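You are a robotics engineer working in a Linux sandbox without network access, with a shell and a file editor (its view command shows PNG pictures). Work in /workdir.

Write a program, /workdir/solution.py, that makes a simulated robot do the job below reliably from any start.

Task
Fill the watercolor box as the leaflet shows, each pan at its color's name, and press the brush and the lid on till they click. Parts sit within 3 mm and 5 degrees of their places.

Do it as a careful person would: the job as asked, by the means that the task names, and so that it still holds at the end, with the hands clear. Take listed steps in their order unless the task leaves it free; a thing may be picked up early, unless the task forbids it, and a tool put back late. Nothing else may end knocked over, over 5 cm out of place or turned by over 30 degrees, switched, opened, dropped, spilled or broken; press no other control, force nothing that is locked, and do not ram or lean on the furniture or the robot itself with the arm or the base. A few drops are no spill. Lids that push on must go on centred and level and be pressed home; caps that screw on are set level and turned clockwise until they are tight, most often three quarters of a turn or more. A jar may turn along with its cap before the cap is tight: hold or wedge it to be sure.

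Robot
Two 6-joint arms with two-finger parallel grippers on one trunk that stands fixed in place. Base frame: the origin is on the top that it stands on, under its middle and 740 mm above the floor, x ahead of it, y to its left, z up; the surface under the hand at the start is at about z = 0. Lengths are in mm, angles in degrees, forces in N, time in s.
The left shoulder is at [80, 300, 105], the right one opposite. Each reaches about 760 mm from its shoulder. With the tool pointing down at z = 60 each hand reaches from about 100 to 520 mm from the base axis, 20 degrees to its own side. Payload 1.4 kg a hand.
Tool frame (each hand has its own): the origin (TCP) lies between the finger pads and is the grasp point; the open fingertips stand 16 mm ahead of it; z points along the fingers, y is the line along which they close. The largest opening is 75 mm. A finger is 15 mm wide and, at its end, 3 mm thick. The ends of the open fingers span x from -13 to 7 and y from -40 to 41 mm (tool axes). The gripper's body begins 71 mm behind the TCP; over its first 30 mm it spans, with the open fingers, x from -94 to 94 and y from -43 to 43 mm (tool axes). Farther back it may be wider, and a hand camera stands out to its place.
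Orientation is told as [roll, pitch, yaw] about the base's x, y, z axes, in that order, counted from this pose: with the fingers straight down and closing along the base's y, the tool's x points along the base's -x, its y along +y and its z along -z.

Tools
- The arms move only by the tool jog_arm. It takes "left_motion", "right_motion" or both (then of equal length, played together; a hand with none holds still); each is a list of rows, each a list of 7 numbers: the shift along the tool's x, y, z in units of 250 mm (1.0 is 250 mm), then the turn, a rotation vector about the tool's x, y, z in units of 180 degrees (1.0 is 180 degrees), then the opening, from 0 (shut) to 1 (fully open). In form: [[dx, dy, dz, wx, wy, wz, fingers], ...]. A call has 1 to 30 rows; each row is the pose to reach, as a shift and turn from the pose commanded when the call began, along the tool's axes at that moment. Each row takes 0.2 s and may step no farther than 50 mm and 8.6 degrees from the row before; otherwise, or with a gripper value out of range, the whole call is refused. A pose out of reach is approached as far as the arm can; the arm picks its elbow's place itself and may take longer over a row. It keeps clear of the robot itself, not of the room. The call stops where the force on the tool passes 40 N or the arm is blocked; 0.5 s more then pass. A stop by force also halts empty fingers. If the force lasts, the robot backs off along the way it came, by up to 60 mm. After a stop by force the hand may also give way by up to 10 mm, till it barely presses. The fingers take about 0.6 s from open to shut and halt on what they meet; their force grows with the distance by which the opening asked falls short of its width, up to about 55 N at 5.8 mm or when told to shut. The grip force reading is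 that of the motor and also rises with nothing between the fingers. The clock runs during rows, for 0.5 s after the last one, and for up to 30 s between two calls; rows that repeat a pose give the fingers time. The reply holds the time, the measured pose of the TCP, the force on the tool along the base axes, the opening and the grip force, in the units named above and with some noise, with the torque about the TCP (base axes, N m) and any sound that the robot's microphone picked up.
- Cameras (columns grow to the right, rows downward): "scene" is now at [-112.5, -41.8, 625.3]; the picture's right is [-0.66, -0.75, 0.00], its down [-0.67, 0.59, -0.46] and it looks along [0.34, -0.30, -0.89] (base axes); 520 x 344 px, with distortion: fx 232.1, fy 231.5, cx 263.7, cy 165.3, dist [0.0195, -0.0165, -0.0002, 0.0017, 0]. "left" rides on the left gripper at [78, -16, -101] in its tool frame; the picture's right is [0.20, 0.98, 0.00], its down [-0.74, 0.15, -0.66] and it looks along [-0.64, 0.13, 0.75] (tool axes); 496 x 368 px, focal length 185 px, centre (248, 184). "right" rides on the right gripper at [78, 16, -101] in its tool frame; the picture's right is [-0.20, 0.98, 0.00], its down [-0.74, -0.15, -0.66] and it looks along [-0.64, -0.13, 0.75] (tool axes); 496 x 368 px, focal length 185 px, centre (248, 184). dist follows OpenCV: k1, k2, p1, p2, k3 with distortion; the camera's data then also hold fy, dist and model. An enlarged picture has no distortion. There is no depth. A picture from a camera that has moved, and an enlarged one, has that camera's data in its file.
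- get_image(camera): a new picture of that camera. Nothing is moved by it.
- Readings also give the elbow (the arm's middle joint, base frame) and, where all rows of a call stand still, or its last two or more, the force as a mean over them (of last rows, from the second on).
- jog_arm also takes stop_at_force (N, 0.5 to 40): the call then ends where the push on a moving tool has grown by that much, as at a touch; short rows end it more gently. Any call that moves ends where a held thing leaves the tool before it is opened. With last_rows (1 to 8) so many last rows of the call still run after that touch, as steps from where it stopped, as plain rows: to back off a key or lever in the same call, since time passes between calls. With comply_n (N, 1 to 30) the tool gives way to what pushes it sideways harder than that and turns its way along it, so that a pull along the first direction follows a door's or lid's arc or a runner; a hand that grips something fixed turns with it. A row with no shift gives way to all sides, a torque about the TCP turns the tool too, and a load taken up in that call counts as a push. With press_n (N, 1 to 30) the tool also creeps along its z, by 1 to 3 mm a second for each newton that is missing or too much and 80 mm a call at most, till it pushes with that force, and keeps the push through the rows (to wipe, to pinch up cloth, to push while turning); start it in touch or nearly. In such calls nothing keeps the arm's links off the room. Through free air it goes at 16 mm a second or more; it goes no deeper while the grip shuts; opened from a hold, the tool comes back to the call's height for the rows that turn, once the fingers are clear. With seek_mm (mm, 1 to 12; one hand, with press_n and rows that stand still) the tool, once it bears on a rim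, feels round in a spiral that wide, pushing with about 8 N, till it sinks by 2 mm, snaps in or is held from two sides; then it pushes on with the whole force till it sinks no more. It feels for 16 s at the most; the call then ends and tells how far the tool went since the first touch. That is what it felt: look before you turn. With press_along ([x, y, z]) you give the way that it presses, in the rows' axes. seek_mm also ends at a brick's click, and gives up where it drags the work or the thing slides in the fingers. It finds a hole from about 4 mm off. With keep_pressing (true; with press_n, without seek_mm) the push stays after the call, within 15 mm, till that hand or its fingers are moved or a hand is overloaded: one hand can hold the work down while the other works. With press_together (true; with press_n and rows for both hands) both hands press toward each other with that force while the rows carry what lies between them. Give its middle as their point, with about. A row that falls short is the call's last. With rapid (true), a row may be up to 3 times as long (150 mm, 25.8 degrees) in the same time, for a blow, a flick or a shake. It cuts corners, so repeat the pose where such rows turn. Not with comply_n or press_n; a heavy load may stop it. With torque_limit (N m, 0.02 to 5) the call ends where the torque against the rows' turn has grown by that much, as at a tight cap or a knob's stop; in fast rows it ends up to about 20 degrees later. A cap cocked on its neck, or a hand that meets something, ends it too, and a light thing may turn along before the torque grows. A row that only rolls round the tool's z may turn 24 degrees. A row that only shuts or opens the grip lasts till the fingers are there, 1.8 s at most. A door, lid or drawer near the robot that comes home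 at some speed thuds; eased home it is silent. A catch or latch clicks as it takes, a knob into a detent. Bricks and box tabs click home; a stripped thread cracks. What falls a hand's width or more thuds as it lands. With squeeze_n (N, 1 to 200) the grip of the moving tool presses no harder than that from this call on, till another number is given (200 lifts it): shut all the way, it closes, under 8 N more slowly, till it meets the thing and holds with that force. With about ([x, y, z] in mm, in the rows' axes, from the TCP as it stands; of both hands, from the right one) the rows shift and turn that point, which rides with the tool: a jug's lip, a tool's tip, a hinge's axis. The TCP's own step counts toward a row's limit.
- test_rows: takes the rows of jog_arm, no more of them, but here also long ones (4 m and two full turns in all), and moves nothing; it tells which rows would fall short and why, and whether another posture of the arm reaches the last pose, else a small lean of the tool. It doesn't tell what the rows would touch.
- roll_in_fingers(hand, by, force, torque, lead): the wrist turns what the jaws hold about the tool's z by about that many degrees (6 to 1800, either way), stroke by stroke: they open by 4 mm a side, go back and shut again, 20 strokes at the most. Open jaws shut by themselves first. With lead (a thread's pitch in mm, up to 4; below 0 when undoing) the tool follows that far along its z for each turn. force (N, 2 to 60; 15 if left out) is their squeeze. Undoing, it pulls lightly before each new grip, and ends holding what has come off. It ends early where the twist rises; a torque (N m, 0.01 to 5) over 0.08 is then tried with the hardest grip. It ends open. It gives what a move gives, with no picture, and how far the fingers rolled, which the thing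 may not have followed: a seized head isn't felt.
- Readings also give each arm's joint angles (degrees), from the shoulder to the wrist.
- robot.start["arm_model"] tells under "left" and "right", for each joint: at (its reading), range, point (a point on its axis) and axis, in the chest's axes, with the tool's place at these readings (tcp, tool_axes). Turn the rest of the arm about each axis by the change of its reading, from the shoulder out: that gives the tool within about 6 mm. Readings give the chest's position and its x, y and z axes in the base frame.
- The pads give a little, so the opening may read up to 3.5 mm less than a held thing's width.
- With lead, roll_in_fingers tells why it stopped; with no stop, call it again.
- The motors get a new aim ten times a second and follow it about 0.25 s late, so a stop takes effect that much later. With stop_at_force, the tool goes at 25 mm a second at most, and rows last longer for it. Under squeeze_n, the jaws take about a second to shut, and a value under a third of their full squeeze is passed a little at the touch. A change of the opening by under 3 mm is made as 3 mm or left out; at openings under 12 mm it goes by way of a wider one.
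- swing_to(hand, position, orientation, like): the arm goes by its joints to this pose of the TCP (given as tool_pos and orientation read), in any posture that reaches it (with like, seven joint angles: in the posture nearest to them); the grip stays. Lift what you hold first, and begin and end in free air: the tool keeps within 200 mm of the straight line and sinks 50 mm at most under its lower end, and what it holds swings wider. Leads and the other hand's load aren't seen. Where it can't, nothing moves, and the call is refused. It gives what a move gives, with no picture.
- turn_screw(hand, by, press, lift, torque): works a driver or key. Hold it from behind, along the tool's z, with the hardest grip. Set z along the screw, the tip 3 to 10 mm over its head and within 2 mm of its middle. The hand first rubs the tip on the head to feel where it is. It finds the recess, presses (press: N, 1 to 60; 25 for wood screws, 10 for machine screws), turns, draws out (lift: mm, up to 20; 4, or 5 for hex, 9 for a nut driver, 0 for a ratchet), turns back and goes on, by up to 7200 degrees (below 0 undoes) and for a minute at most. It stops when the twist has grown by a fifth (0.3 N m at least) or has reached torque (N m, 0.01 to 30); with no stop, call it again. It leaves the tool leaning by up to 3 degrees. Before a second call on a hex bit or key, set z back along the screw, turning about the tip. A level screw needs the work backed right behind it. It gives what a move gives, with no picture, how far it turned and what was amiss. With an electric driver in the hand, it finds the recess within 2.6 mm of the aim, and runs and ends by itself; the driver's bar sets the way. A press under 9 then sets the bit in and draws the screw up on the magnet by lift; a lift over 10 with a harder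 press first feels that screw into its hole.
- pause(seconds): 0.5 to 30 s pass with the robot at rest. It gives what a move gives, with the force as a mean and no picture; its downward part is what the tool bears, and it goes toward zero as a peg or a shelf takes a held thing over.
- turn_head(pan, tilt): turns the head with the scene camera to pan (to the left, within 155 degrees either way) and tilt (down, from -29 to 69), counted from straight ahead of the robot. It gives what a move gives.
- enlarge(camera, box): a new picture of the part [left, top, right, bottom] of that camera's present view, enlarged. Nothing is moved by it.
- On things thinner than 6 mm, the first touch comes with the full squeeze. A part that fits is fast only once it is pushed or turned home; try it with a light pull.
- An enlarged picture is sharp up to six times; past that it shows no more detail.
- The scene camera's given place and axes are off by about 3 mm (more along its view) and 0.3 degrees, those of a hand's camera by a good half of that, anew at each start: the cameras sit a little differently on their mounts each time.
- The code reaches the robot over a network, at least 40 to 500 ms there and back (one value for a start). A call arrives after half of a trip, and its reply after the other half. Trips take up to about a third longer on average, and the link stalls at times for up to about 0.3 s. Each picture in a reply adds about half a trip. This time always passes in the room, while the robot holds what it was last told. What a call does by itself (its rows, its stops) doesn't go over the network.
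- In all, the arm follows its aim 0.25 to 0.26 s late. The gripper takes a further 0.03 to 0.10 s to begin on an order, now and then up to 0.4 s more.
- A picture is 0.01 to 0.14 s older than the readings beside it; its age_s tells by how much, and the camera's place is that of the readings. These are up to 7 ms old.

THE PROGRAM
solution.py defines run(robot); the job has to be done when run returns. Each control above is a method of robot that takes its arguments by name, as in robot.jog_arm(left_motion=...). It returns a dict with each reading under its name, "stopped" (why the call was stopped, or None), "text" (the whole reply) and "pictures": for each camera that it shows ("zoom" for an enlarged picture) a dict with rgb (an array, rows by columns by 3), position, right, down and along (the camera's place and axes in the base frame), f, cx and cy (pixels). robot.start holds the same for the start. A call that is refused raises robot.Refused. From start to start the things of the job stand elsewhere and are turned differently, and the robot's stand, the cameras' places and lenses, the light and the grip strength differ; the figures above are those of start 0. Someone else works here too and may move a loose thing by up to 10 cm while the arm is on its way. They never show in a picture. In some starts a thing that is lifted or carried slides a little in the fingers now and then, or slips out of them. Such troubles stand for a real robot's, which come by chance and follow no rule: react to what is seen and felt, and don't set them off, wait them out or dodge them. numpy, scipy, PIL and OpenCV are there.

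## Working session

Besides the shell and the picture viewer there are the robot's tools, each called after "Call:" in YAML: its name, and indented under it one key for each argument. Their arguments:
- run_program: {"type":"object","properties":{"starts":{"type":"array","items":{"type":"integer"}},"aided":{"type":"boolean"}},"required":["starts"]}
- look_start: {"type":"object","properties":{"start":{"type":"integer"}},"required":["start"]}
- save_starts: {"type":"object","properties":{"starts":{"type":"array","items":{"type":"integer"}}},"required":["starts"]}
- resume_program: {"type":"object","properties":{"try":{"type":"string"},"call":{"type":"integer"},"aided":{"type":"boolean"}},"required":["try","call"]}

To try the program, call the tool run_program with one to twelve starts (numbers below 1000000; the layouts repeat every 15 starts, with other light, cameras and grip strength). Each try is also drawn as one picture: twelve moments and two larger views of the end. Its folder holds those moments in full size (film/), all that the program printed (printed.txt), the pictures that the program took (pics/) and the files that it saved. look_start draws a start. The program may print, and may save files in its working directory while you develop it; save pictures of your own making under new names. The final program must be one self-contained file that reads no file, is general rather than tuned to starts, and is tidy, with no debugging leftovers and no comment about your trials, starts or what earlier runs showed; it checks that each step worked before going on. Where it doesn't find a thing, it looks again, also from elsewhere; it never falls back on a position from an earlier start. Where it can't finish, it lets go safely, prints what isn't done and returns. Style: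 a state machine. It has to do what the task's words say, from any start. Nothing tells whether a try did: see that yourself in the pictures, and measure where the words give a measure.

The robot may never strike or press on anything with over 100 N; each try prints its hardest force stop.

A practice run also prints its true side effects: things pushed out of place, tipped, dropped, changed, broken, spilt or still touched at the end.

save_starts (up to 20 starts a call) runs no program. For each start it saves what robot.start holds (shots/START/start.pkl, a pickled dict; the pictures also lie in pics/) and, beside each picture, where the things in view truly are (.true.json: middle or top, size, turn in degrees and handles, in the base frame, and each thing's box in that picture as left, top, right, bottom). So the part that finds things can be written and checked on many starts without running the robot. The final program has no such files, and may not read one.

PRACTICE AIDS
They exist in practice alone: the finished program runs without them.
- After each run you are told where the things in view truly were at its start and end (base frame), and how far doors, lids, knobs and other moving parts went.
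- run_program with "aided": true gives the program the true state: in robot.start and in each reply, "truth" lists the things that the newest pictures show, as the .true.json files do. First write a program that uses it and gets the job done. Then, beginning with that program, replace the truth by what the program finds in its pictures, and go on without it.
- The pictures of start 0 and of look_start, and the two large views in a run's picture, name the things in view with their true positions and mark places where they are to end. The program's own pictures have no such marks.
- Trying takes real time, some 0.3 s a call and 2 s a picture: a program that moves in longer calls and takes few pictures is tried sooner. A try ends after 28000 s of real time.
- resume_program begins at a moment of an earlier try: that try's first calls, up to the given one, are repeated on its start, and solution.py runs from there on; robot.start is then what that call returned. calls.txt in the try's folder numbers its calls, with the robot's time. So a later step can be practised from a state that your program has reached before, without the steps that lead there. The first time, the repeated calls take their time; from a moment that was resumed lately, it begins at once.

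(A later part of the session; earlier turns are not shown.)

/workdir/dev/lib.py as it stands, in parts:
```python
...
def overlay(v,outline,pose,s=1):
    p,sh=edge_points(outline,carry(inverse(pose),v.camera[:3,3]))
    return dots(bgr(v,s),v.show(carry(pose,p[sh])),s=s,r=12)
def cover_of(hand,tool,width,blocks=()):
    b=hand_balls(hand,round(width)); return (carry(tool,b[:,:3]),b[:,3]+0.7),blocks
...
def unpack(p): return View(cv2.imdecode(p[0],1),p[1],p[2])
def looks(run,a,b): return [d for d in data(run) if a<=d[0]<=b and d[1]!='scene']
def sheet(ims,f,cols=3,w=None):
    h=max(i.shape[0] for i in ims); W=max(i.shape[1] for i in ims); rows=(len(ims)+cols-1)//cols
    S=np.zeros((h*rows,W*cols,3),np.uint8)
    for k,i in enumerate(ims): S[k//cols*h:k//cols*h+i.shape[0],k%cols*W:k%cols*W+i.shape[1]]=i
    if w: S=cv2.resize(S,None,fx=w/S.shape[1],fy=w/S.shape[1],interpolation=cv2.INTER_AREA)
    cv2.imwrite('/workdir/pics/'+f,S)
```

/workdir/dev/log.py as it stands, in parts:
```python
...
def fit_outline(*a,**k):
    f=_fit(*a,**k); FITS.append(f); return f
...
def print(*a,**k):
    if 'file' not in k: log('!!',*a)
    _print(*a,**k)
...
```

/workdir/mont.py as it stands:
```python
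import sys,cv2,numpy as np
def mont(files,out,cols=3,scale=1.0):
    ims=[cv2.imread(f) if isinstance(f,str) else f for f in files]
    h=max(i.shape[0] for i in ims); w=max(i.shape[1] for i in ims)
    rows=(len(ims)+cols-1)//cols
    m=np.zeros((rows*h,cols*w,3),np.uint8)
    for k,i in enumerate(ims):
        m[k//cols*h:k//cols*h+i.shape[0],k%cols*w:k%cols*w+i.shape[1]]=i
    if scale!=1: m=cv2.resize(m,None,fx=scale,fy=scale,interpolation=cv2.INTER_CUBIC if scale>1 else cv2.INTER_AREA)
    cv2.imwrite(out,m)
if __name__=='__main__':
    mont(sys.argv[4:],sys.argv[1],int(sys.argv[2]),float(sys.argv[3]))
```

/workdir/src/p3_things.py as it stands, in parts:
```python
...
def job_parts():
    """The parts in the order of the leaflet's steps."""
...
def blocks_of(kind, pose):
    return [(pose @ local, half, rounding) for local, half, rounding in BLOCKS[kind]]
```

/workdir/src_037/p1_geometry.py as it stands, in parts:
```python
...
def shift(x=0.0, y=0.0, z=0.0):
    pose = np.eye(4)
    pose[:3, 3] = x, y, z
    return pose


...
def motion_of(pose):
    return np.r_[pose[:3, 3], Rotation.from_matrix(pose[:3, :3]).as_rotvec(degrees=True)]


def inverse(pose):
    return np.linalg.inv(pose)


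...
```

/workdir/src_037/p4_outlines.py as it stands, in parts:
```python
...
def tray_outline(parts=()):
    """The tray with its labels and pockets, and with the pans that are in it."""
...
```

```bash
cd /workdir/runs; for d in 037_start{38,24,43,29,32,37}; do echo == $d; awk '/PREPARE brush/{f=1} /PREPARE lid/{f=0} f' $d/log.txt | grep -B2 -A0 "heard\|plan" | grep -v "tray 0\|PREPARE\|CHOOSE\|^--" | cut -c1-170; done;  for d in 025_start{4,12,6,11,7}; do echo == $d; awk '/PREPARE brush/{f=1} /PREPARE lid/{f=0} f' $d/log.txt | grep -B2 -A0 "heard\|plan" | grep -v "tray 0\|PREPARE\|CHOOSE\|^--"| cut -c1-170; done; sed -n 378,386p 037_start33/calls.txt | cut -c1-200
```

```text
== 037_start38
 351   417   plan right cost 1.2 w 10 lean 0 tip [ 0.  0. -5.] spot None 
 370   438   load True 0.91/0.54/1 [ 0.3 -0.2  1.7 -0.   0.9 -0.1] w 8.7
 370   438   offset [ 0.1 -0.5  2.9  0.1  0.1 -0.1] F [-0.1, -0.7, 1.7] [ 0.  -0.6  3. ]
 371   442    heard: snap
== 037_start24
 375   393   plan right cost 1.2 w 10 lean 0 tip [ 0.  0. -5.] spot None 
 398   414   load True 0.96/0.54/1 [ 0.3 -0.3  2.2 -0.   1.7 -0.2] w 8.6
 398   414   offset [ 0.7  0.   2.6 -0.1  0.1  0.1] F [0.5, -0.5, -0.5] [1.  0.2 3. ]
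 399   418    heard: snap
== 037_start43
 450   481   plan right cost 1.1 w 10 lean 0 tip [ 0.  0. -5.] spot None 
 471   504   load True 0.79/0.59/4 [ 1.   0.5  0.5  0.  -0.9 -0.2] w 8.7
 471   504   offset [-0.3  0.1  3.4 -0.   0.2  0.2] F [0.9, -0.2, 0.8] [1.6 0.4 5. ]
 472   508    heard: snap
== 037_start29
 351   551   plan right cost 1.2 w 10 lean 0 tip [ 0.  0. -5.] spot None 
 372   580   load True 0.88/0.60/1 [ 0.1 -0.   1.7  0.  -0.8 -0.3] w 8.6
 372   580   offset [ 0.3  0.1  1.6 -0.2  0.  -0. ] F [0.5, 0.4, 0.1] [ 1.8 -0.2  2. ]
 373   586    heard: snap
== 037_start32
 390   392   plan left cost 29.0 w 10 lean 30 tip [ 0.   0.  -2.2] spot None 
 390   392   plan right cost 24.6 w 4 lean 10 tip [42.5  0.  18. ] spot (220,0,0.0|-110) 
 399   418   plan left cost 6.6 w 10 lean 20 tip [ 0.   0.  -3.1] spot None 
 406   435   plan left cost 2.6 w 10 lean 10 tip [ 0.  0. -4.] spot None 
 430   458   load True 0.89/0.52/1 [-1.8  0.4  2.   0.  -0.1  0.1] w 8.6
 430   458   offset [1.  0.3 2.8 0.  0.4 0. ] F [0.2, -0.7, 1.1] [ 1.5 -0.5  4. ]
 431   462    heard: snap
== 037_start37
 461   482   plan right cost 5.2 w 10 lean 0 tip [ 0.  0. -3.] spot None 
 461   482   plan right cost 23.8 w 4 lean 0 tip [42.5  0.  17. ] spot (220,0,0.0|145) 
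 470   504   plan right cost 5.2 w 10 lean 0 tip [ 0.  0. -3.] spot None 
 488   528   load True 0.94/0.62/1 [-0.1  0.1 -0.9  0.   0.1 -0.1] w 8.6
 488   528   offset [ 0.2  0.1  1.9 -0.3  0.2  0.1] F [-0.6, -0.2, 1.9] [ 1.  -0.6  2. ]
 489   532    heard: snap
== 025_start4
 431   569   plan right cost 6.9 w 10 lean 20 tip [ 0.   0.  -1.1] spot None
 449   597   offset [-0.2 -0.2 13.2 -0.2  0.1  0.1] F [0.2, 1.4, 0.2] [-0.1 -0.5 14. ]
 450   601    heard: snap
== 025_start12
 425   568   plan right cost 1.2 w 10 lean 0 tip [ 0.  0. -5.] spot None
 439   583   load True 0.97/0.51/1 [ 1.3 -0.2  2.1 -0.   0.5 -0.2] w 8.8
 439   583   offset [-0.2 -0.1 13.9  0.1  0.1 -0.1] F [-1.6, 0.9, 0.5] [-0.1  0.1 15. ]
 440   588    heard: snap
== 025_start6
 391   448   plan right cost 5.3 w 10 lean 20 tip [ 0.   0.  -3.1] spot None
 409   468   offset [ 0.2  0.3 13.9 -0.1 -0.   0.2] F [0.0, -0.5, 0.2] [-0.7  0.6 14. ]
 410   472    heard: snap
== 025_start11
 368   369   plan right cost 1.2 w 10 lean 0 tip [ 0.  0. -5.] spot None
 393   391   offset [ 0.1  0.  14.6 -0.1  0.1 -0.2] F [-0.6, 0.3, 0.4] [-0.1  0.5 16. ]
 394   394    STOP stopped in row 13 (right hand): the force on the tool passed its limit at 43 N (the readings are from after th
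 394   394    heard: snap
 394   394 RELEASE brush right
 395   395    heard: pop
== 025_start7
 376   521   plan right cost 5.3 w 10 lean 0 tip [ 0.  0. -3.] spot None
 397   552   offset [ 0.7 -0.1 12.9  0.  -0.1 -0.2] F [3.0, 0.2, 0.9] [ 2.2  0.1 13. ]
 398   557    heard: snap
378 518.8 s get_image
379 519.4 s enlarge
380 523.4 s jog_arm
381 527.1 s jog_arm
382 530.8 s jog_arm
383 531.9 s jog_arm
384 533.0 s jog_arm
385 533.4 s get_image
386 534.1 s enlarge
```

```bash
cd /workdir/runs; for d in 037_start{38,24,43,29,32,37}; do echo == $d; awk '/CLOSE lid/{f=1} f' $d/log.txt | grep -v "tray 0\|^--" | tail -9 | cut -c1-170; done; grep -n "stroke\|DRAG\|DRAW" 037_start32/log.txt 037_start37/log.txt | cut -c1-250
```

```text
== 037_start38
 389   467   offset [-0.1  0.  21.5  0.2  0.  -0.2] F [-1.0, 0.3, -2.3] [-1.  -0.  20.8]
 392   468   load True 0.93/0.58/1 [ 0.6 -0.1  0.3 -0.2 -2.1  0.3] w 13.7
 392   468   offset [-0.1 -0.2 10.3  0.1  0.  -0.3] F [0.6, 0.4, -1.1] [-1.  -0.   8.8]
 394   474    heard: snap
 394   474 RELEASE lid right
 396   477 CHOOSE lid right
 396   477 FINISH  right
 397   481   go right True [ -1. -40.  90.  84.  -1.  -0.]
 397   481 !! The box is filled and closed.
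== 037_start24
 420   442   offset [ 0.1  0.3 21.4  0.2  0.1 -0. ] F [-0.5, -0.1, -1.2] [ 2.  -0.1 20.8]
 423   443   load True 0.97/0.58/1 [ 1.5 -0.3  0.5 -0.4 -1.5  0.6] w 13.4
 423   443   offset [ 0.3 -0.3 10.   0.3  0.1 -0.2] F [1.1, 0.0, -0.9] [ 2.  -0.1  8.8]
 425   448    heard: snap
 425   448 RELEASE lid right
 427   451 CHOOSE lid right
 427   451 FINISH  right
 428   455   go right True [  1. -40.  90.  84.   1.   1.]
 428   455 !! The box is filled and closed.
== 037_start43
 497   533   offset [-0.   0.6 10.6  0.1  0.1  0.4] F [0.5, -0.7, -0.4] [ 2.1  0.7 11.8]
 499   534   offset [ 0.2  1.   9.  -0.   0.1  0. ] F [0.4, -0.7, -0.8] [2.3 1.7 9.8]
 501   535   offset [-0.1 -0.1  9.2  0.   0.1 -0. ] F [-0.8, -0.9, -2.6] [2.1 0.7 9.8]
 503   540    heard: snap
 503   540 RELEASE lid right
 505   543 CHOOSE lid right
 505   543 FINISH  right
 506   546   go right True [  1. -40.  90.  84.   1.   1.]
 506   546 !! The box is filled and closed.
== 037_start29
 401   632   offset [-0.4  0.6  9.8  0.2  0.   0.1] F [0.5, 0.5, -1.1] [ 0.   0.  10.8]
 403   634   offset [-0.4  0.6 10.1  0.2  0.   0.1] F [1.6, -0.3, -1.9] [ 0.   0.  10.8]
 405   636   offset [ 0.  -0.7  9.7 -0.1  0.   0.1] F [1.2, -0.1, -1.8] [ 1.1 -0.9 10.8]
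 407   643    heard: snap
 407   643 RELEASE lid right
 409   647 CHOOSE lid right
 409   647 FINISH  right
 410   651   go right True [  2. -40.  90.  84.   1.   1.]
 410   651 !! The box is filled and closed.
== 037_start32
 493   559   offset [-0.8 -0.4 10.4 -0.1  0.   0.1] F [-1.3, -1.5, -2.9] [-0.   0.   9.8]
 495   560   offset [-0.2  0.5  9.9  0.5 -0.2  0.1] F [0.9, -0.3, -1.6] [0.9 0.4 8.8]
 497   561   offset [ 0.9 -0.9  9.2  0.1 -0.1  0.1] F [1.3, 2.2, -1.2] [ 1.3 -0.5  8.8]
 499   566    heard: snap
 499   566 RELEASE lid right
 501   568 CHOOSE lid right
 501   568 FINISH  right
 502   571   go right True [ -2. -40.  89.  84.  -1.  -1.]
 502   571 !! The box is filled and closed.
== 037_start37
 574   673   offset [-0.   1.1  9.5 -0.  -0.1 -0.1] F [1.9, 0.0, -0.8] [0.3 1.4 7.8]
 576   674   offset [-0.  -1.2 10.8 -0.3  0.1  0.1] F [-2.0, -1.6, -3.1] [ 0.5 -0.8  8.8]
 578   675   offset [ 0.5 -0.3  9.9  0.1  0.   0.1] F [-1.8, -1.4, -2.5] [-0.  -0.   8.8]
 580   680    heard: snap
 580   680 RELEASE lid right
 582   683 CHOOSE lid right
 582   683 FINISH  right
 583   686   go right True [ -1. -40.  91.  83.  -1.  -0.]
 583   686 !! The box is filled and closed.
037_start32/log.txt:35:  55    86 DRAW_IN tray right
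037_start32/log.txt:421: 394   408 DRAW_IN tray right
037_start32/log.txt:465: 433   465   stroke plan_to_pull [-124.4  -37.7    0. ] right c3.6 at [-104.3   30.    40.9] lean 38 q [  15.   56.   52.   35.    2. -107.] true [796.0, -121.0, 30.0] yaw 50.0 tilt 0 z [0.0, 60.0]
037_start32/log.txt:466: 433   465 DRAG lid left
037_start32/log.txt:467: 433   465   stroke plan_to_pull [-124.4  -37.7    0. ] right c3.6 at [-104.3   30.    40.9] lean 38 q [  15.   56.   52.   35.    2. -107.] true [796.0, -121.0, 30.0] yaw 50.0 tilt 0 z [0.0, 60.0]
037_start32/log.txt:471: 438   480   stroke plan_to_pull [-121.6  -46.     0. ] right c3.6 at [-104.5   29.9   40.9] lean 38 q [  14.   57.   51.   36.    2. -107.] true [796.0, -121.0, 30.0] yaw 50.0 tilt 0 z [0.0, 60.0]
037_start32/log.txt:478: 453   498   stroke plan_to_pull [-129.6  -10.2    0. ] right c1.3 at [-43.6  29.7  40. ] lean 25 q [  16.   47.   61.   48.    2. -106.] true [680.0, -166.0, 30.0] yaw 49.0 tilt 0 z [0.0, 60.0]
037_start32/log.txt:479: 453   498 DRAG lid right
037_start32/log.txt:480: 453   498   stroke plan_to_pull [-129.6  -10.2    0. ] right c1.3 at [-43.6  29.7  40. ] lean 25 q [  16.   47.   61.   48.    2. -106.] true [680.0, -166.0, 30.0] yaw 49.0 tilt 0 z [0.0, 60.0]
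037_start32/log.txt:483: 457   516   stroke plan_to_pull [-126.6  -29.7    0. ] right c1.1 at [-43.8  29.7  40. ] lean 25 q [  16.   48.   60.   49.    2. -106.] true [680.0, -166.0, 30.0] yaw 49.0 tilt 0 z [0.0, 60.0]
037_start37/log.txt:30:  33    68 DRAW_IN tray right
037_start37/log.txt:489: 465   493 DRAW_IN tray right
037_start37/log.txt:516: 491   535   stroke plan_to_pull [-95.6 -88.1   0. ] right c25.8 at [-115.8   54.5   41.2] lean 43 q [  22.   68.   33.   39.    3. -108.] true [776.0, 21.0, 30.0] yaw 86.0 tilt 0 z [0.0, 60.0]
037_start37/log.txt:517: 491   535 DRAG lid right
037_start37/log.txt:518: 491   535   stroke plan_to_pull [-95.6 -88.1   0. ] right c25.8 at [-115.8   54.5   41.2] lean 43 q [  22.   68.   33.   39.    3. -108.] true [776.0, 21.0, 30.0] yaw 86.0 tilt 0 z [0.0, 60.0]
037_start37/log.txt:521: 496   546   stroke plan_to_pull [-98.5 -84.8   0. ] right c20.9 at [-106.8   54.5   41.2] lean 43 q [  22.   66.   37.   37.    3. -108.] true [776.0, 21.0, 30.0] yaw 86.0 tilt 0 z [0.0, 60.0]
037_start37/log.txt:528: 511   563   stroke plan_to_pull [-89.5 -94.3   0. ] right c2.5 at [-44.   32.9  39.8] lean 38 q [ 24.  52.  57.  35.   3. -85.] true [683.0, -56.0, 30.0] yaw 84.0 tilt 0 z [0.0, 60.0]
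037_start37/log.txt:529: 511   563 DRAG lid right
037_start37/log.txt:530: 511   563   stroke plan_to_pull [-89.5 -94.3   0. ] right c2.5 at [-44.   32.9  39.8] lean 38 q [ 24.  52.  57.  35.   3. -85.] true [683.0, -56.0, 30.0] yaw 84.0 tilt 0 z [0.0, 60.0]
037_start37/log.txt:533: 515   579   stroke plan_to_pull [-92.9 -90.9   0. ] right c2.3 at [-69.   32.7  39.6] lean 33 q [ 22.  53.  54.  43.   3. -85.] true [683.0, -56.0, 30.0] yaw 84.0 tilt 0 z [0.0, 60.0]
037_start37/log.txt:540: 530   597   stroke plan_to_pull [-93.7  -2.4   0. ] right c0.9 at [-21.5  29.5  39.2] lean 15 q [  20.   44.   62.   61.    2. -107.] true [596.0, -140.0, 30.0] yaw 83.0 tilt 0 z [0.0, 60.0]
037_start37/log.txt:541: 530   597 DRAG lid right
037_start37/log.txt:542: 530   597   stroke plan_to_pull [-93.7  -2.4   0. ] right c0.9 at [-21.5  29.5  39.2] lean 15 q [  20.   44.   62.   61.    2. -107.] true [596.0, -140.0, 30.0] yaw 83.0 tilt 0 z [0.0, 60.0]
037_start37/log.txt:545: 534   622   stroke plan_to_pull [-93.   -3.6   0. ] right c0.8 at [-21.5  29.5  39.2] lean 15 q [  21.   44.   63.   61.    2. -107.] true [596.0, -140.0, 30.0] yaw 83.0 tilt 0 z [0.0, 60.0]
```

```bash
cd /workdir/runs; awk '/PREPARE red/{f=1} /PREPARE purple/{f=0} f' 037_start43/log.txt | grep -v "  tray 0" | cut -c1-150; echo; awk '/PREPARE cup/{f=1} /PREPARE brush/{f=0} f' 037_start37/log.txt | cut -c1-150
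```

```text
  99   135 PREPARE red right
  99   135   plan right cost 8.4 w 36 lean 0 tip [0.  0.  7.3] spot None ASKEW
  99   135 REACH red right
 101   144   go right True [  55.   47.   51.   73.   -3. -105.]
 102   144   see True 1.00/1.00/2 (381,102,0.0|158) (381,101,-0.3|158) true [380.0, 98.0, 7.0] yaw -22.0 tilt 0 z [0.0, 14.0]
 102   144 GRASP red right
 106   149   load True 0.90/0.85/1 [ 0.9 -0.3  2.5  1.8 -0.2 -2.3] w 35.9
 107   150 CARRY red right
 109   158   go right True [-41. -14. 129.  66.   1.  36.]
 111   158   load True 0.80/0.89/1 [ 0.9 -0.2  2.7  2.1 -0.4 -2.5] w 35.9
 111   158   offset [ 1.3  0.7 41.7 -0.6  0.1  0.1] F [1.4, -0.8, -0.5] [ 2.5  0.9 40.8]
 112   160 INSERT red right
 115   161   load True 0.88/0.87/1 [ 0.7 -0.2  3.1  2.1 -0.7 -2.6] w 35.9
 115   161   offset [ 0.2  0.4  7.5  0.4  0.5 -0.6] F [1.4, -1.2, 0.9] [1.3 0.1 6.8]
 117   162   offset [ 0.3 -0.5  7.5  0.4  0.1  0.1] F [-1.2, 1.5, -1.5] [1.3 0.1 5.8]
 119   163   offset [ 0.2 -0.6  8.3 -0.1  0.   0.1] F [1.7, -1.2, 0.6] [ 1.2 -0.9  6.8]
 121   164   offset [ 0.2 -0.6  8.3 -0.1  0.1  0.1] F [1.7, -0.3, -0.2] [1.3 0.1 6.8]
 124   166   load True 0.96/0.88/1 [ 0.8 -0.2  2.8  2.1 -0.4 -2.5] w 35.9
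 124   166   offset [ 0.   0.4  2.7  0.  -0.7 -0. ] F [0.7, -2.0, 17.9] [1.3 0.1 1.8]
 128   168   load True 0.94/0.88/1 [ 0.8 -0.2  2.8  2.1 -0.4 -2.5] w 35.9
 128   168   offset [-2.4  0.8 11.2  5.   8.2  0.4] F [-2.3, 1.1, -0.7] [0.3 0.2 9.8]
 130   170   offset [-2.1  2.6 11.8  5.7  8.4 -0.1] F [-2.4, 1.1, -0.7] [0.7 2.2 9.8]
 132   170   offset [-1.8  2.4 11.7  5.7  8.4 -0.1] F [-1.8, 0.3, -1.3] [0.7 2.2 9.8]
 135   174   load True 0.95/0.87/1 [ 0.7 -0.2  2.9  2.1 -0.4 -2.5] w 35.9
 135   174   offset [-0.2  0.1  2.7  0.2 -0.  -0.5] F [-0.9, -2.5, 21.0] [1.3 0.1 1.8]
 139   177   load True 0.93/0.89/1 [ 0.8 -0.2  2.7  2.1 -0.5 -2.5] w 35.9
 139   177   offset [ 0.5  2.  11.6  5.1 -7.4  0.5] F [-1.3, 1.8, -1.8] [-0.5  1.4  9.8]
 141   178   offset [ 1.4  2.  10.9  5.7 -8.5  0.2] F [-1.6, 1.4, -0.4] [0.5 1.2 9.8]
 143   179   offset [ 1.9  2.4 11.3  5.8 -8.6  0.2] F [0.8, -0.6, -0.9] [1.6 2.  9.8]
 145   180   offset [ 2.   2.3 12.3  5.5 -8.2 -0.1] F [1.5, -1.8, 0.1] [ 1.6  2.  10.8]
 148   184   load True 0.97/0.87/1 [ 0.9 -0.2  2.9  2.  -1.  -2.4] w 35.9
 148   184   offset [ 0.2 -1.2  3.7 -0.   0.1 -0.3] F [-0.6, -4.0, 20.4] [ 0.2 -0.8  2.8]
 152   187   load True 0.92/0.89/1 [ 0.9 -0.2  2.9  2.  -1.2 -2.4] w 35.9
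 152   187   offset [-0.   1.8 10.4  5.4  8.4  0.2] F [-2.4, 0.2, -2.5] [1.5 1.  8.8]
 154   188   offset [-1.2  1.5 12.   5.7  8.4 -0.1] F [2.8, -0.6, 0.2] [ 0.5  1.2 10.8]
 156   189   offset [-1.3  1.6 11.9  5.6  8.3  0. ] F [-1.3, 1.2, -0.6] [0.5 1.2 9.8]
 158   190   offset [-1.9  2.2 12.   5.8  8.4  0. ] F [-1.0, 1.7, 0.1] [-0.5  1.4  9.8]
 161   194   load True 0.96/0.88/1 [ 0.8 -0.2  2.9  2.  -1.1 -2.4] w 35.9
 161   194   offset [-0.3 -0.1  2.7 -0.1 -0.2 -0.6] F [-0.7, -1.8, 17.9] [0.3 0.2 1.8]
 165   196   load True 0.96/0.87/1 [ 0.8 -0.2  2.9  2.  -1.  -2.3] w 35.9
 165   196   offset [-2.1 -1.  10.7 -5.   8.6  0.4] F [1.5, -1.6, 0.2] [-0.6  0.4  6.8]
 167   198   offset [-2.1 -1.8 11.5 -5.4  8.5  0.1] F [1.7, -1.4, -0.7] [-0.8 -0.6  6.8]
 170   202   load True 0.96/0.87/1 [ 0.8 -0.2  2.9  2.  -1.1 -2.4] w 35.9
 170   202   offset [-0.3  0.5  2.5 -0.3 -0.1 -0.6] F [-3.8, -3.0, 19.0] [-0.6  0.4  1.8]
 170   202 !! red: it does not go into its pocket
 170   202 RECOVER red right
 170   202 REROUTE red right
 171   204 CARRY red right
 172   207   go right True [ 1. 18. 99. 64.  1. -3.]
 173   207   load True 0.83/0.86/1 [ 0.9 -0.3  2.8  1.9 -1.1 -2.3] w 35.9
 173   207   offset [-0.5  1.  41.3  0.  -0.2  0.1] F [-1.2, 0.4, -0.3] [  64.2 -171.9   32.8]
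 174   208 SET_DOWN red right
 178   212   see True 1.00/1.00/2 (360,-300,0.0|0) (360,-301,-0.6|2) true [360.0, -303.0, 7.0] yaw -178.0 tilt 0 z [0.0, 14.0]
 178   212 CHOOSE red right
 178   212 PREPARE red right
 178   212   plan right cost 1.3 w 36 lean 0 tip [0.  0.  7.3] spot None 
 178   212 REACH red right
 179   215   go right True [-0. 17. 99. 63. -1. -4.]
 180   215   see True 1.00/1.00/2 (360,-301,-0.6|2) (360,-301,-0.9|2) true [360.0, -303.0, 7.0] yaw -178.0 tilt 0 z [0.0, 14.0]
 180   215 GRASP red right
 184   220   load True 0.97/0.90/1 [-1.2 -0.1  1.4 -0.  -0.   0.1] w 35.1
 185   221 CARRY red right
 186   225   go right True [-42. -16. 130.  65.   0.  37.]
 188   225   load True 0.97/0.89/1 [-1.2 -0.1  1.3 -0.   0.1  0.2] w 35.1
 188   225   offset [ 1.6 -0.3 41.1 -0.   0.2  0.2] F [1.8, -1.8, 1.9] [ 2.3 -0.1 41.8]
 189   226 INSERT red right
 192   227   load True 0.99/0.89/1 [-1.2 -0.1  1.5  0.  -0.2  0.2] w 35.1
 192   227   offset [ 0.3  0.5  8.2  0.5  0.1 -0.1] F [-0.2, 0.4, 1.0] [0.5 1.2 8.8]
 194   228   offset [ 0.6 -0.5  8.2  0.3 -0.   0. ] F [0.7, 0.0, -0.2] [0.3 0.2 7.8]
 196   229   offset [-0.4  0.9  7.8 -0.3 -0.2 -0.2] F [1.9, -0.2, -0.3] [-0.5  1.4  7.8]
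 198   230   offset [-0.5  0.1  8.5  0.1  0.1  0.1] F [-0.9, -0.5, -1.2] [-0.6  0.4  8.8]
 201   232   load True 1.00/0.89/1 [-1.2 -0.1  1.5  0.  -0.2  0.1] w 35.1
 201   232   offset [-0.1 -0.3  0.6  0.2  0.2  0.2] F [0.5, -1.8, 5.9] [0.3 0.2 0.8]
 201   232 RELEASE red right
 203   236 CHECK red right
 205   236   seated 1.00 [-0.5  0.5 -1.4 -0.7 -0.   0.1] [-0.5  1.4 -0.2] true [198.0, -391.0, 15.0] yaw 99.0 tilt 0 z [8.0, 22.0]
 205   236 CHOOSE red right

 337   362 PREPARE cup right
 337   362   plan right cost 4.3 w 38 lean 30 tip [ 0.   0.  14.8] spot None 
 337   362 REACH cup right
 338   366   go right True [43. 49. 50. 53. -1. -1.]
 339   366   see True 0.90/1.00/2 (473,93,0.0|0) (473,90,-0.1|0) true [464.0, 87.0, 14.0] yaw 91.0 tilt 0 z [0.0, 28.0]
 339   366 GRASP cup right
 342   370   load True 0.86/0.78/1 [0.1 0.  0.6 0.4 0.3 0. ] w 36.1
 343   372 CARRY cup right
 344   375   go right True [ 26. -19. 135.  38.   1.   1.]
 345   375   tray 0.60/0.64/13 [-0.9  1.2  0.6  0.3  0.4 -0.5]
 346   375   load True 0.90/0.78/1 [0.2 0.1 0.6 0.5 0.3 0. ] w 36.1
 346   375   offset [ 6.8 10.6 37.1 -0.  -0.5  0.9] F [1.5, 2.2, 1.2] [ 7.4 10.5 36.8]
 347   376 INSERT cup right
 349   377   tray 0.63/0.32/13 [ -1.6 -11.5 -10.6  -4.5  -3.5   2.1]
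 350   377   load True 0.92/0.78/1 [ 0.2  0.   0.7  0.4  0.2 -0. ] w 36.1
 350   377   offset [ 4.1  7.1 15.4  4.6  4.  -2.9] F [1.2, 0.3, 0.7] [0.1 1.8 7.8]
 355   385   tray 0.64/0.34/26 None
 355   385 !! cup: the tray does not show
 355   385 RECOVER cup right
 355   385 REROUTE cup right
 357   389   go right True [ -0. -40.  90.  84.  -0.  -0.]
 366   389   search tray:7
 366   389 CARRY cup right
 367   395   go right True [ 26. -20. 135.  38.   2.   2.]
 368   395   tray 0.71/0.33/7 [-2.4 -2.3 -0.3  0.   0.2 -0.2]
 369   395   load True 0.85/0.78/1 [0.1 0.1 0.6 0.5 0.3 0. ] w 36.1
 369   395   offset [ 9.  13.1 39.4  0.3 -0.3  0.6] F [0.7, -0.6, 2.0] [ 9.1 11.7 38.8]
 370   397 INSERT cup right
 372   398   tray 0.63/0.34/13 [ -2.3 -11.  -10.2  -4.9  -3.2   2. ]
 373   398   load True 0.91/0.78/1 [ 0.1  0.   0.7  0.4  0.3 -0. ] w 36.1
 373   398   offset [ 4.8  5.  15.   4.8  3.6 -1.9] F [-2.9, -1.4, -1.5] [ 1.  -1.2  6.8]
 375   400   tray 0.65/0.36/1 [-0.9  0.7 -2.7  0.1 -0.1 -0. ]
 375   400   offset [ 1.1 -1.5  4.8 -4.3 -4.4  1.7] F [-7.3, -3.7, 17.9] [-0.4 -1.   1.8]
 377   401   tray 0.63/0.34/13 [ -2.4 -11.  -10.7  -4.7  -3.2   2.1]
 377   401   offset [ 4.7  2.8 13.1  4.1  3.1 -1.5] F [-5.4, -3.8, 8.9] [ 0.8 -2.6  4.8]
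 379   402   tray 0.59/0.60/13 [-2.3  1.9 -0.8  0.2  0.3 -0.3]
 379   402   offset [ -5.9 -17.7   7.8  -7.2  -2.7   2.2] F [-2.8, -0.6, 13.6] [ -6.7 -16.4   4.8]
 381   405   tray 0.68/0.39/13 [-0.8  3.3 -4.9  0.9 -0.1 -0.2]
 382   405   load True 0.90/0.78/1 [-0.1  0.1  0.8  0.3  0.3  0. ] w 36.1
 382   405   offset [-7.5 -5.2  5.7 -1.6  1.9 -0.1] F [-6.0, -2.1, 25.6] [-6.9 -5.6  3.8]
 385   407   tray 0.57/0.27/13 [ 1.8 -1.7 -0.5 -1.6 -1.7  1.8]
 386   407   load True 0.75/0.78/4 [ 0.3  0.   0.7  0.3  0.2 -0. ] w 36.1
 386   407   offset [-1.   0.4  3.2 -2.5  6.7 -1.7] F [5.5, 3.6, -0.4] [1.5 1.5 1.8]
 391   415   tray 0.51/0.34/26 None
 391   415 !! cup: the tray does not show
 391   415 RECOVER cup right
 391   415 REROUTE cup right
 393   419   go right True [  0. -40.  90.  84.   0.   0.]
 402   419   search tray:7
 402   419 CARRY cup right
 403   427   go right True [ 26. -20. 135.  38.   1.   2.]
 404   427   tray 0.67/0.37/13 [-2.3 -2.2 -0.5  0.1  0.1 -0.1]
 405   427   load True 0.88/0.78/1 [0.1 0.1 0.7 0.4 0.3 0. ] w 36.1
 405   427   offset [ 8.6 12.1 40.2 -0.1 -0.2  0.3] F [0.0, -1.3, 1.7] [ 9.1 11.7 39.8]
 406   429 INSERT cup right
 410   433   tray 0.64/0.33/26 [-0.5  0.4  0.9  0.2  0.4 -0.2]
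 411   433   load True 0.94/0.78/1 [-0.   0.   0.8  0.3  0.3 -0. ] w 36.1
 411   433   offset [ 0.7  0.3  6.8  0.2 -0.   0.2] F [1.8, -1.2, 0.5] [1.3 0.1 6.8]
 413   434   tray 0.63/0.34/13 [-1.1  0.6  0.6  0.1  0.4 -0.3]
 413   434   offset [ 0.5 -0.1  7.5  0.3 -0.1  0.3] F [-0.9, -0.5, -1.3] [ 0.5 -0.4  6.8]
 415   436   tray 0.61/0.34/13 [-1.5  1.1  0.6  0.2  0.3 -0.4]
 415   436   offset [ 0.4 -0.3  8.  -0.2  0.1 -0.1] F [1.3, 1.0, -1.1] [ 0.5 -0.4  7.8]
 417   438   tray 0.62/0.34/13 [-1.5  1.   0.6  0.1  0.3 -0.4]
 417   438   offset [ 0.  -0.1  8.3 -0.2  0.1 -0.1] F [0.6, 0.9, -0.7] [ 0.5 -0.4  7.8]
 422   445   tray 0.65/0.33/26 None
 422   445 !! cup: the tray does not show
 422   445 RECOVER cup right
 422   445 REROUTE cup right
 424   450   go right True [  2. -40.  90.  84.   1.   1.]
 433   450   search tray:7
 433   450 CARRY cup right
 434   458   go right True [ 26. -20. 135.  37.   1.   2.]
 435   458   tray 0.69/0.33/13 [-2.6 -2.1 -0.4  0.1  0.1 -0.2]
 436   458   load True 0.84/0.78/1 [-0.   0.1  0.7  0.4  0.4  0. ] w 36.1
 436   458   offset [ 7.5 12.3 37.6 -0.  -0.4  0.2] F [0.5, 0.5, 1.8] [ 7.7 11.9 36.8]
 437   460 INSERT cup right
 441   463   tray 0.67/0.32/26 [ -1.3 -11.9 -10.9  -4.7  -3.7   2.4]
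 442   463   load True 0.92/0.78/1 [-0.   0.   0.8  0.3  0.3 -0. ] w 36.1
 442   463   offset [ 4.   6.1 14.8  5.1  3.9 -2.6] F [0.1, -0.2, 0.3] [-0.1  0.4  6.8]
 446   468   tray 0.65/0.27/26 [-0.9  0.6  0.1  0.2  0.2 -0.3]
 446   468   offset [ 0.4 -0.5  1.2 -3.9 -4.7  2.3] F [-4.9, -2.1, 13.7] [-0.9 -0.2 -1.2]
 448   470   tray 0.56/0.59/13 [-0.8 -0.6  1.  -0.   0.4 -0.1]
 448   470   offset [-1.9 -2.6  6.7 -0.5  0.3  0.4] F [-2.0, -0.7, -0.7] [-2.3 -3.5  5.8]
 452   474   tray 0.61/0.34/26 [-0.4 -0.1  0.9  0.1  0.4 -0.1]
 452   474   offset [-2.2 -3.2  8.5 -0.6  0.2  0. ] F [0.9, -0.8, -1.4] [-2.3 -3.5  7.8]
 456   479   tray 0.65/0.34/26 [-0.3  0.3  0.6  0.3  0.2 -0.1]
 457   479   load True 0.79/0.78/1 [ 0.2 -0.   0.7  0.3  0.3 -0. ] w 36.1
 457   479   offset [-0.2 -0.7 -0.4 -0.3  0.4 -0.3] F [0.2, -0.2, 4.3] [ 0.5 -0.4 -0.2]
 457   479 RELEASE cup right
 459   482 CHECK cup right
 460   482   tray 0.59/0.41/13 [ 0.3  0.6  1.3  0.3  0.3 -0.1]
 461   482   seated 0.94 [ 0.3 -0.1 -0.3 -0.2 -0.6  0.5] [ 0.5 -0.4 -0.2] true [300.0, -181.0, 22.0] yaw 70.0 tilt 0 z [8.0, 36.0]
 461   482 CHOOSE cup right
```

```bash
cd /workdir/runs; awk '/PREPARE purple/{f=1} /PREPARE teal/{f=0} f' 037_start35/log.txt | grep -v "  tray 0" | cut -c1-170; head -32 037_start35/log.txt | cut -c1-200
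```

```text
 169   257 PREPARE purple left
 169   257   plan left cost 11.7 w 36 lean 20 tip [0.  0.  9.2] spot None 
 169   257 REACH purple left
 171   266   go left True [ 37. -12. 135.  71.  -9.  25.]
 172   266   see True 1.00/1.00/2 (109,388,0.0|10) (110,385,0.7|10) true [109.0, 385.0, 7.0] yaw -170.0 tilt 0 z [0.0, 14.0]
 172   266 GRASP purple left
 174   269 !! purple: the fingers did not get down beside it
 174   269 RECOVER purple left
 175   271 CHOOSE purple left
 175   271 PREPARE purple left
 175   271   plan left cost 21.8 w 36 lean 10 tip [5.5 0.  8.3] spot None 
 175   271 REACH purple left
 176   275   go left True [ 41. -23. 138.  70.  -5.  29.]
 177   275   see True 1.00/1.00/2 (110,385,0.7|10) (110,384,0.5|10) true [109.0, 385.0, 7.0] yaw -170.0 tilt 0 z [0.0, 14.0]
 177   275 GRASP purple left
 179   278 !! purple: the fingers did not get down beside it
 179   278 RECOVER purple left
 180   280 CHOOSE purple left
 180   280 PREPARE purple left
 180   280   plan left cost 31.1 w 36 lean 20 tip [5.5 0.  9.2] spot None ASKEW
 180   280 REACH purple left
 181   284   go left True [ 41.  -8. 133.  72.  -5.  30.]
 182   284   see True 1.00/1.00/2 (110,384,0.5|10) (110,384,0.4|10) true [109.0, 385.0, 7.0] yaw -170.0 tilt 0 z [0.0, 14.0]
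 182   284 GRASP purple left
 186   289   load True 0.98/0.89/1 [-0.3  0.   0.9  0.5  0.7 -1.3] w 35.3
 187   291 CARRY purple left
 189   298   go left True [-85.  14. 106.  63. -17.  70.]
 191   298   load True 1.00/0.86/1 [-0.2  0.1  1.   0.7  0.4 -1.5] w 35.3
 191   298   offset [ 9.4  0.8 39.8  0.6 -0.4 -0.3] F [-0.9, -3.5, -0.2] [ 9.9  1.4 37.8]
 192   300 INSERT purple left
 195   302   load True 1.00/0.85/1 [-0.4  0.1  1.1  0.7  1.1 -1.5] w 35.3
 195   302   offset [-3.3 -0.5  9.1  0.3  0.2  0.2] F [0.4, -0.4, 1.7] [-2.6 -0.   6.8]
 197   304   offset [-2.  -0.3  8.6  0.3  0.2  0.3] F [1.4, -1.0, -1.5] [-1.3  0.5  6.8]
 199   305   offset [-0.   0.4  7.9 -0.1 -0.1 -0.2] F [0.1, 2.3, -0.5] [0.  1.1 5.8]
 201   307   offset [-0.   0.2  7.8 -0.1 -0.1 -0.1] F [0.3, -1.6, -0.8] [0.  1.1 5.8]
 204   309   load True 1.00/0.87/1 [-0.2  0.1  0.9  0.7  0.7 -1.5] w 35.3
 204   309   offset [-0.2 -0.8  1.1 -0.1  0.2 -0.4] F [-0.3, -0.2, 3.8] [ 0.6 -0.2 -0.2]
 204   309 RELEASE purple left
 206   313 CHECK purple left
 208   313   seated 1.00 [-0.4  0.2 -0.2  0.1 -0.1 -0. ] [-0.3  0.1 -0.2] true [210.0, 30.0, 15.0] yaw 22.0 tilt 0 z [8.0, 22.0]
 208   313 CHOOSE purple left
   0     0 SURVEY  
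   9     0   leaflet (492,99,2.9|-91)
   9     0   search tray:3 oran:? pink:? yell:5 red:5 purp:? teal:5 brow:2 blue:5 gree:3 blac:5 vial:? dish:4 cup:483 brus:5 lid:2
  10     0   tips left 0.79/1.00/1 [-0.2  0.7  1.6]
  11    23   go left True [  0. -40.  90.  84.  -0.   0.]
  12    23   tips right 0.97/1.00/1 [-2.2  1.3  1.9]
  13    26   go right True [  1. -40.  90.  84.   1.   1.]
  22    26   leaflet (488,99,7.7|-90)
  22    26   search tray:3 oran:4 pink:4 yell:5 red:5 purp:? teal:5 brow:2 blue:5 gree:3 blac:5 vial:6 dish:4 cup:6 brus:5 lid:2
  31    26   search purp:?
  32    60   go left True [ 61. -40.  90.  84.   2.   1.]
  33    63   go right True [-60. -40.  91.  83.   1.   0.]
  42    63   search purp:?
  43    75   go left True [  2. -40.  90.  84.   1.   1.]
  44    78   go right True [ -1. -40.  89.  84.  -2.  -1.]
  45    82   go right True [67. 23. 77. 65.  0.  0.]
  46    82   tray 0.59/0.86/13 [ 0.   0.1  0.  -0.  -0.  -0. ]
  47    86   go right True [ 77.  13.  92.  60.   0. -57.]
  48    86   tray 0.71/0.85/4 [ 0.3 -0.2 -0.2 -0.1  0.1 -0. ]
  49    91   go right True [54. 13. 93. 60. -6. 61.]
  50    91   tray 0.69/0.86/13 [-1.   0.8 -0.1 -0.  -0.1 -0.1]
  50    91   taught right 3 1.9 [-2.   3.4 -0.4 -0.6 -1.   0.5 -0.1 -0.2 -0.9  1.8 -3.2  0.  -0.  -0.  -0.2]
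  51    96   go right True [-14. -33. 119.  82.   3. -16.]
  52    96   search purp:?
  53   100   go right True [ -2. -40.  90.  84.  -1.  -2.]
  54   103   go left True [-58.  19.  85.  76.  -0.  -0.]
  55   103   tray 0.80/0.94/4 [ 0.3 -0.2 -0.   0.   0.   0. ]
  56   107   go left True [-46.   7.  98.  71.   1. -60.]
  57   107   tray 0.75/0.80/4 [-0.3  0.2  0.  -0.   0.1  0.1]
  58   112   go left True [-72.   8.  98.  71.   1.  53.]
  59   112   tray 0.81/0.75/4 [ 0.6  0.8  0.2 -0.1 -0.  -0.2]
  59   112   taught left 3 2.3 [13.8 -2.8  1.6 -0.2 -0.5  0.5  0.5  0.6  2.5 -0.6  1.8  0.   0.1  0.1 -0.2]
```

```bash
cd /workdir/dev; cat > v.py <<'EOF'
from lib import *
L=looks('037_start37',345,356); ims=[]
parts=job_parts()
for p in parts: p.done=p.kind in('pan','vial','dish')
O=tray_outline(parts)
for d in L:
    v=unpack(d[2])
    if v.focal>200: continue
    T=d[6]['tray']; print(d[0],T[:2,3])
    f=fit_outline(v,O,shift(-5,3)@T,(6,6,2,.7,.7,2),8,cover_of('right',d[3],d[4],blocks_of('cup',d[3]@d[5])))
    print(f.share,f.sight,motion_of(inverse(T)@f.pose))
    ims.append(overlay(v,O,f.pose,1.6))
sheet(ims[:4],'a.png',2)
EOF
python3 v.py
```

```text
345 [ 399. -213.]
0.4069767441860465 0.6991869918699187 [18.08 -6.56  0.4   0.34  0.03 -0.31]
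349 [ 399. -213.]
0.2651356993736952 0.6395193591455274 [14.69 -6.87 -1.87 -0.21  0.49  1.8 ]
352 [ 399. -213.]
0.2857142857142857 0.6749311294765841 [14.44 -8.12 -2.1  -0.9   0.72  1.24]
354 [ 399. -213.]
0.2836734693877551 0.6730769230769231 [15.07 -7.92 -1.7  -0.87  0.7   1.25]
```

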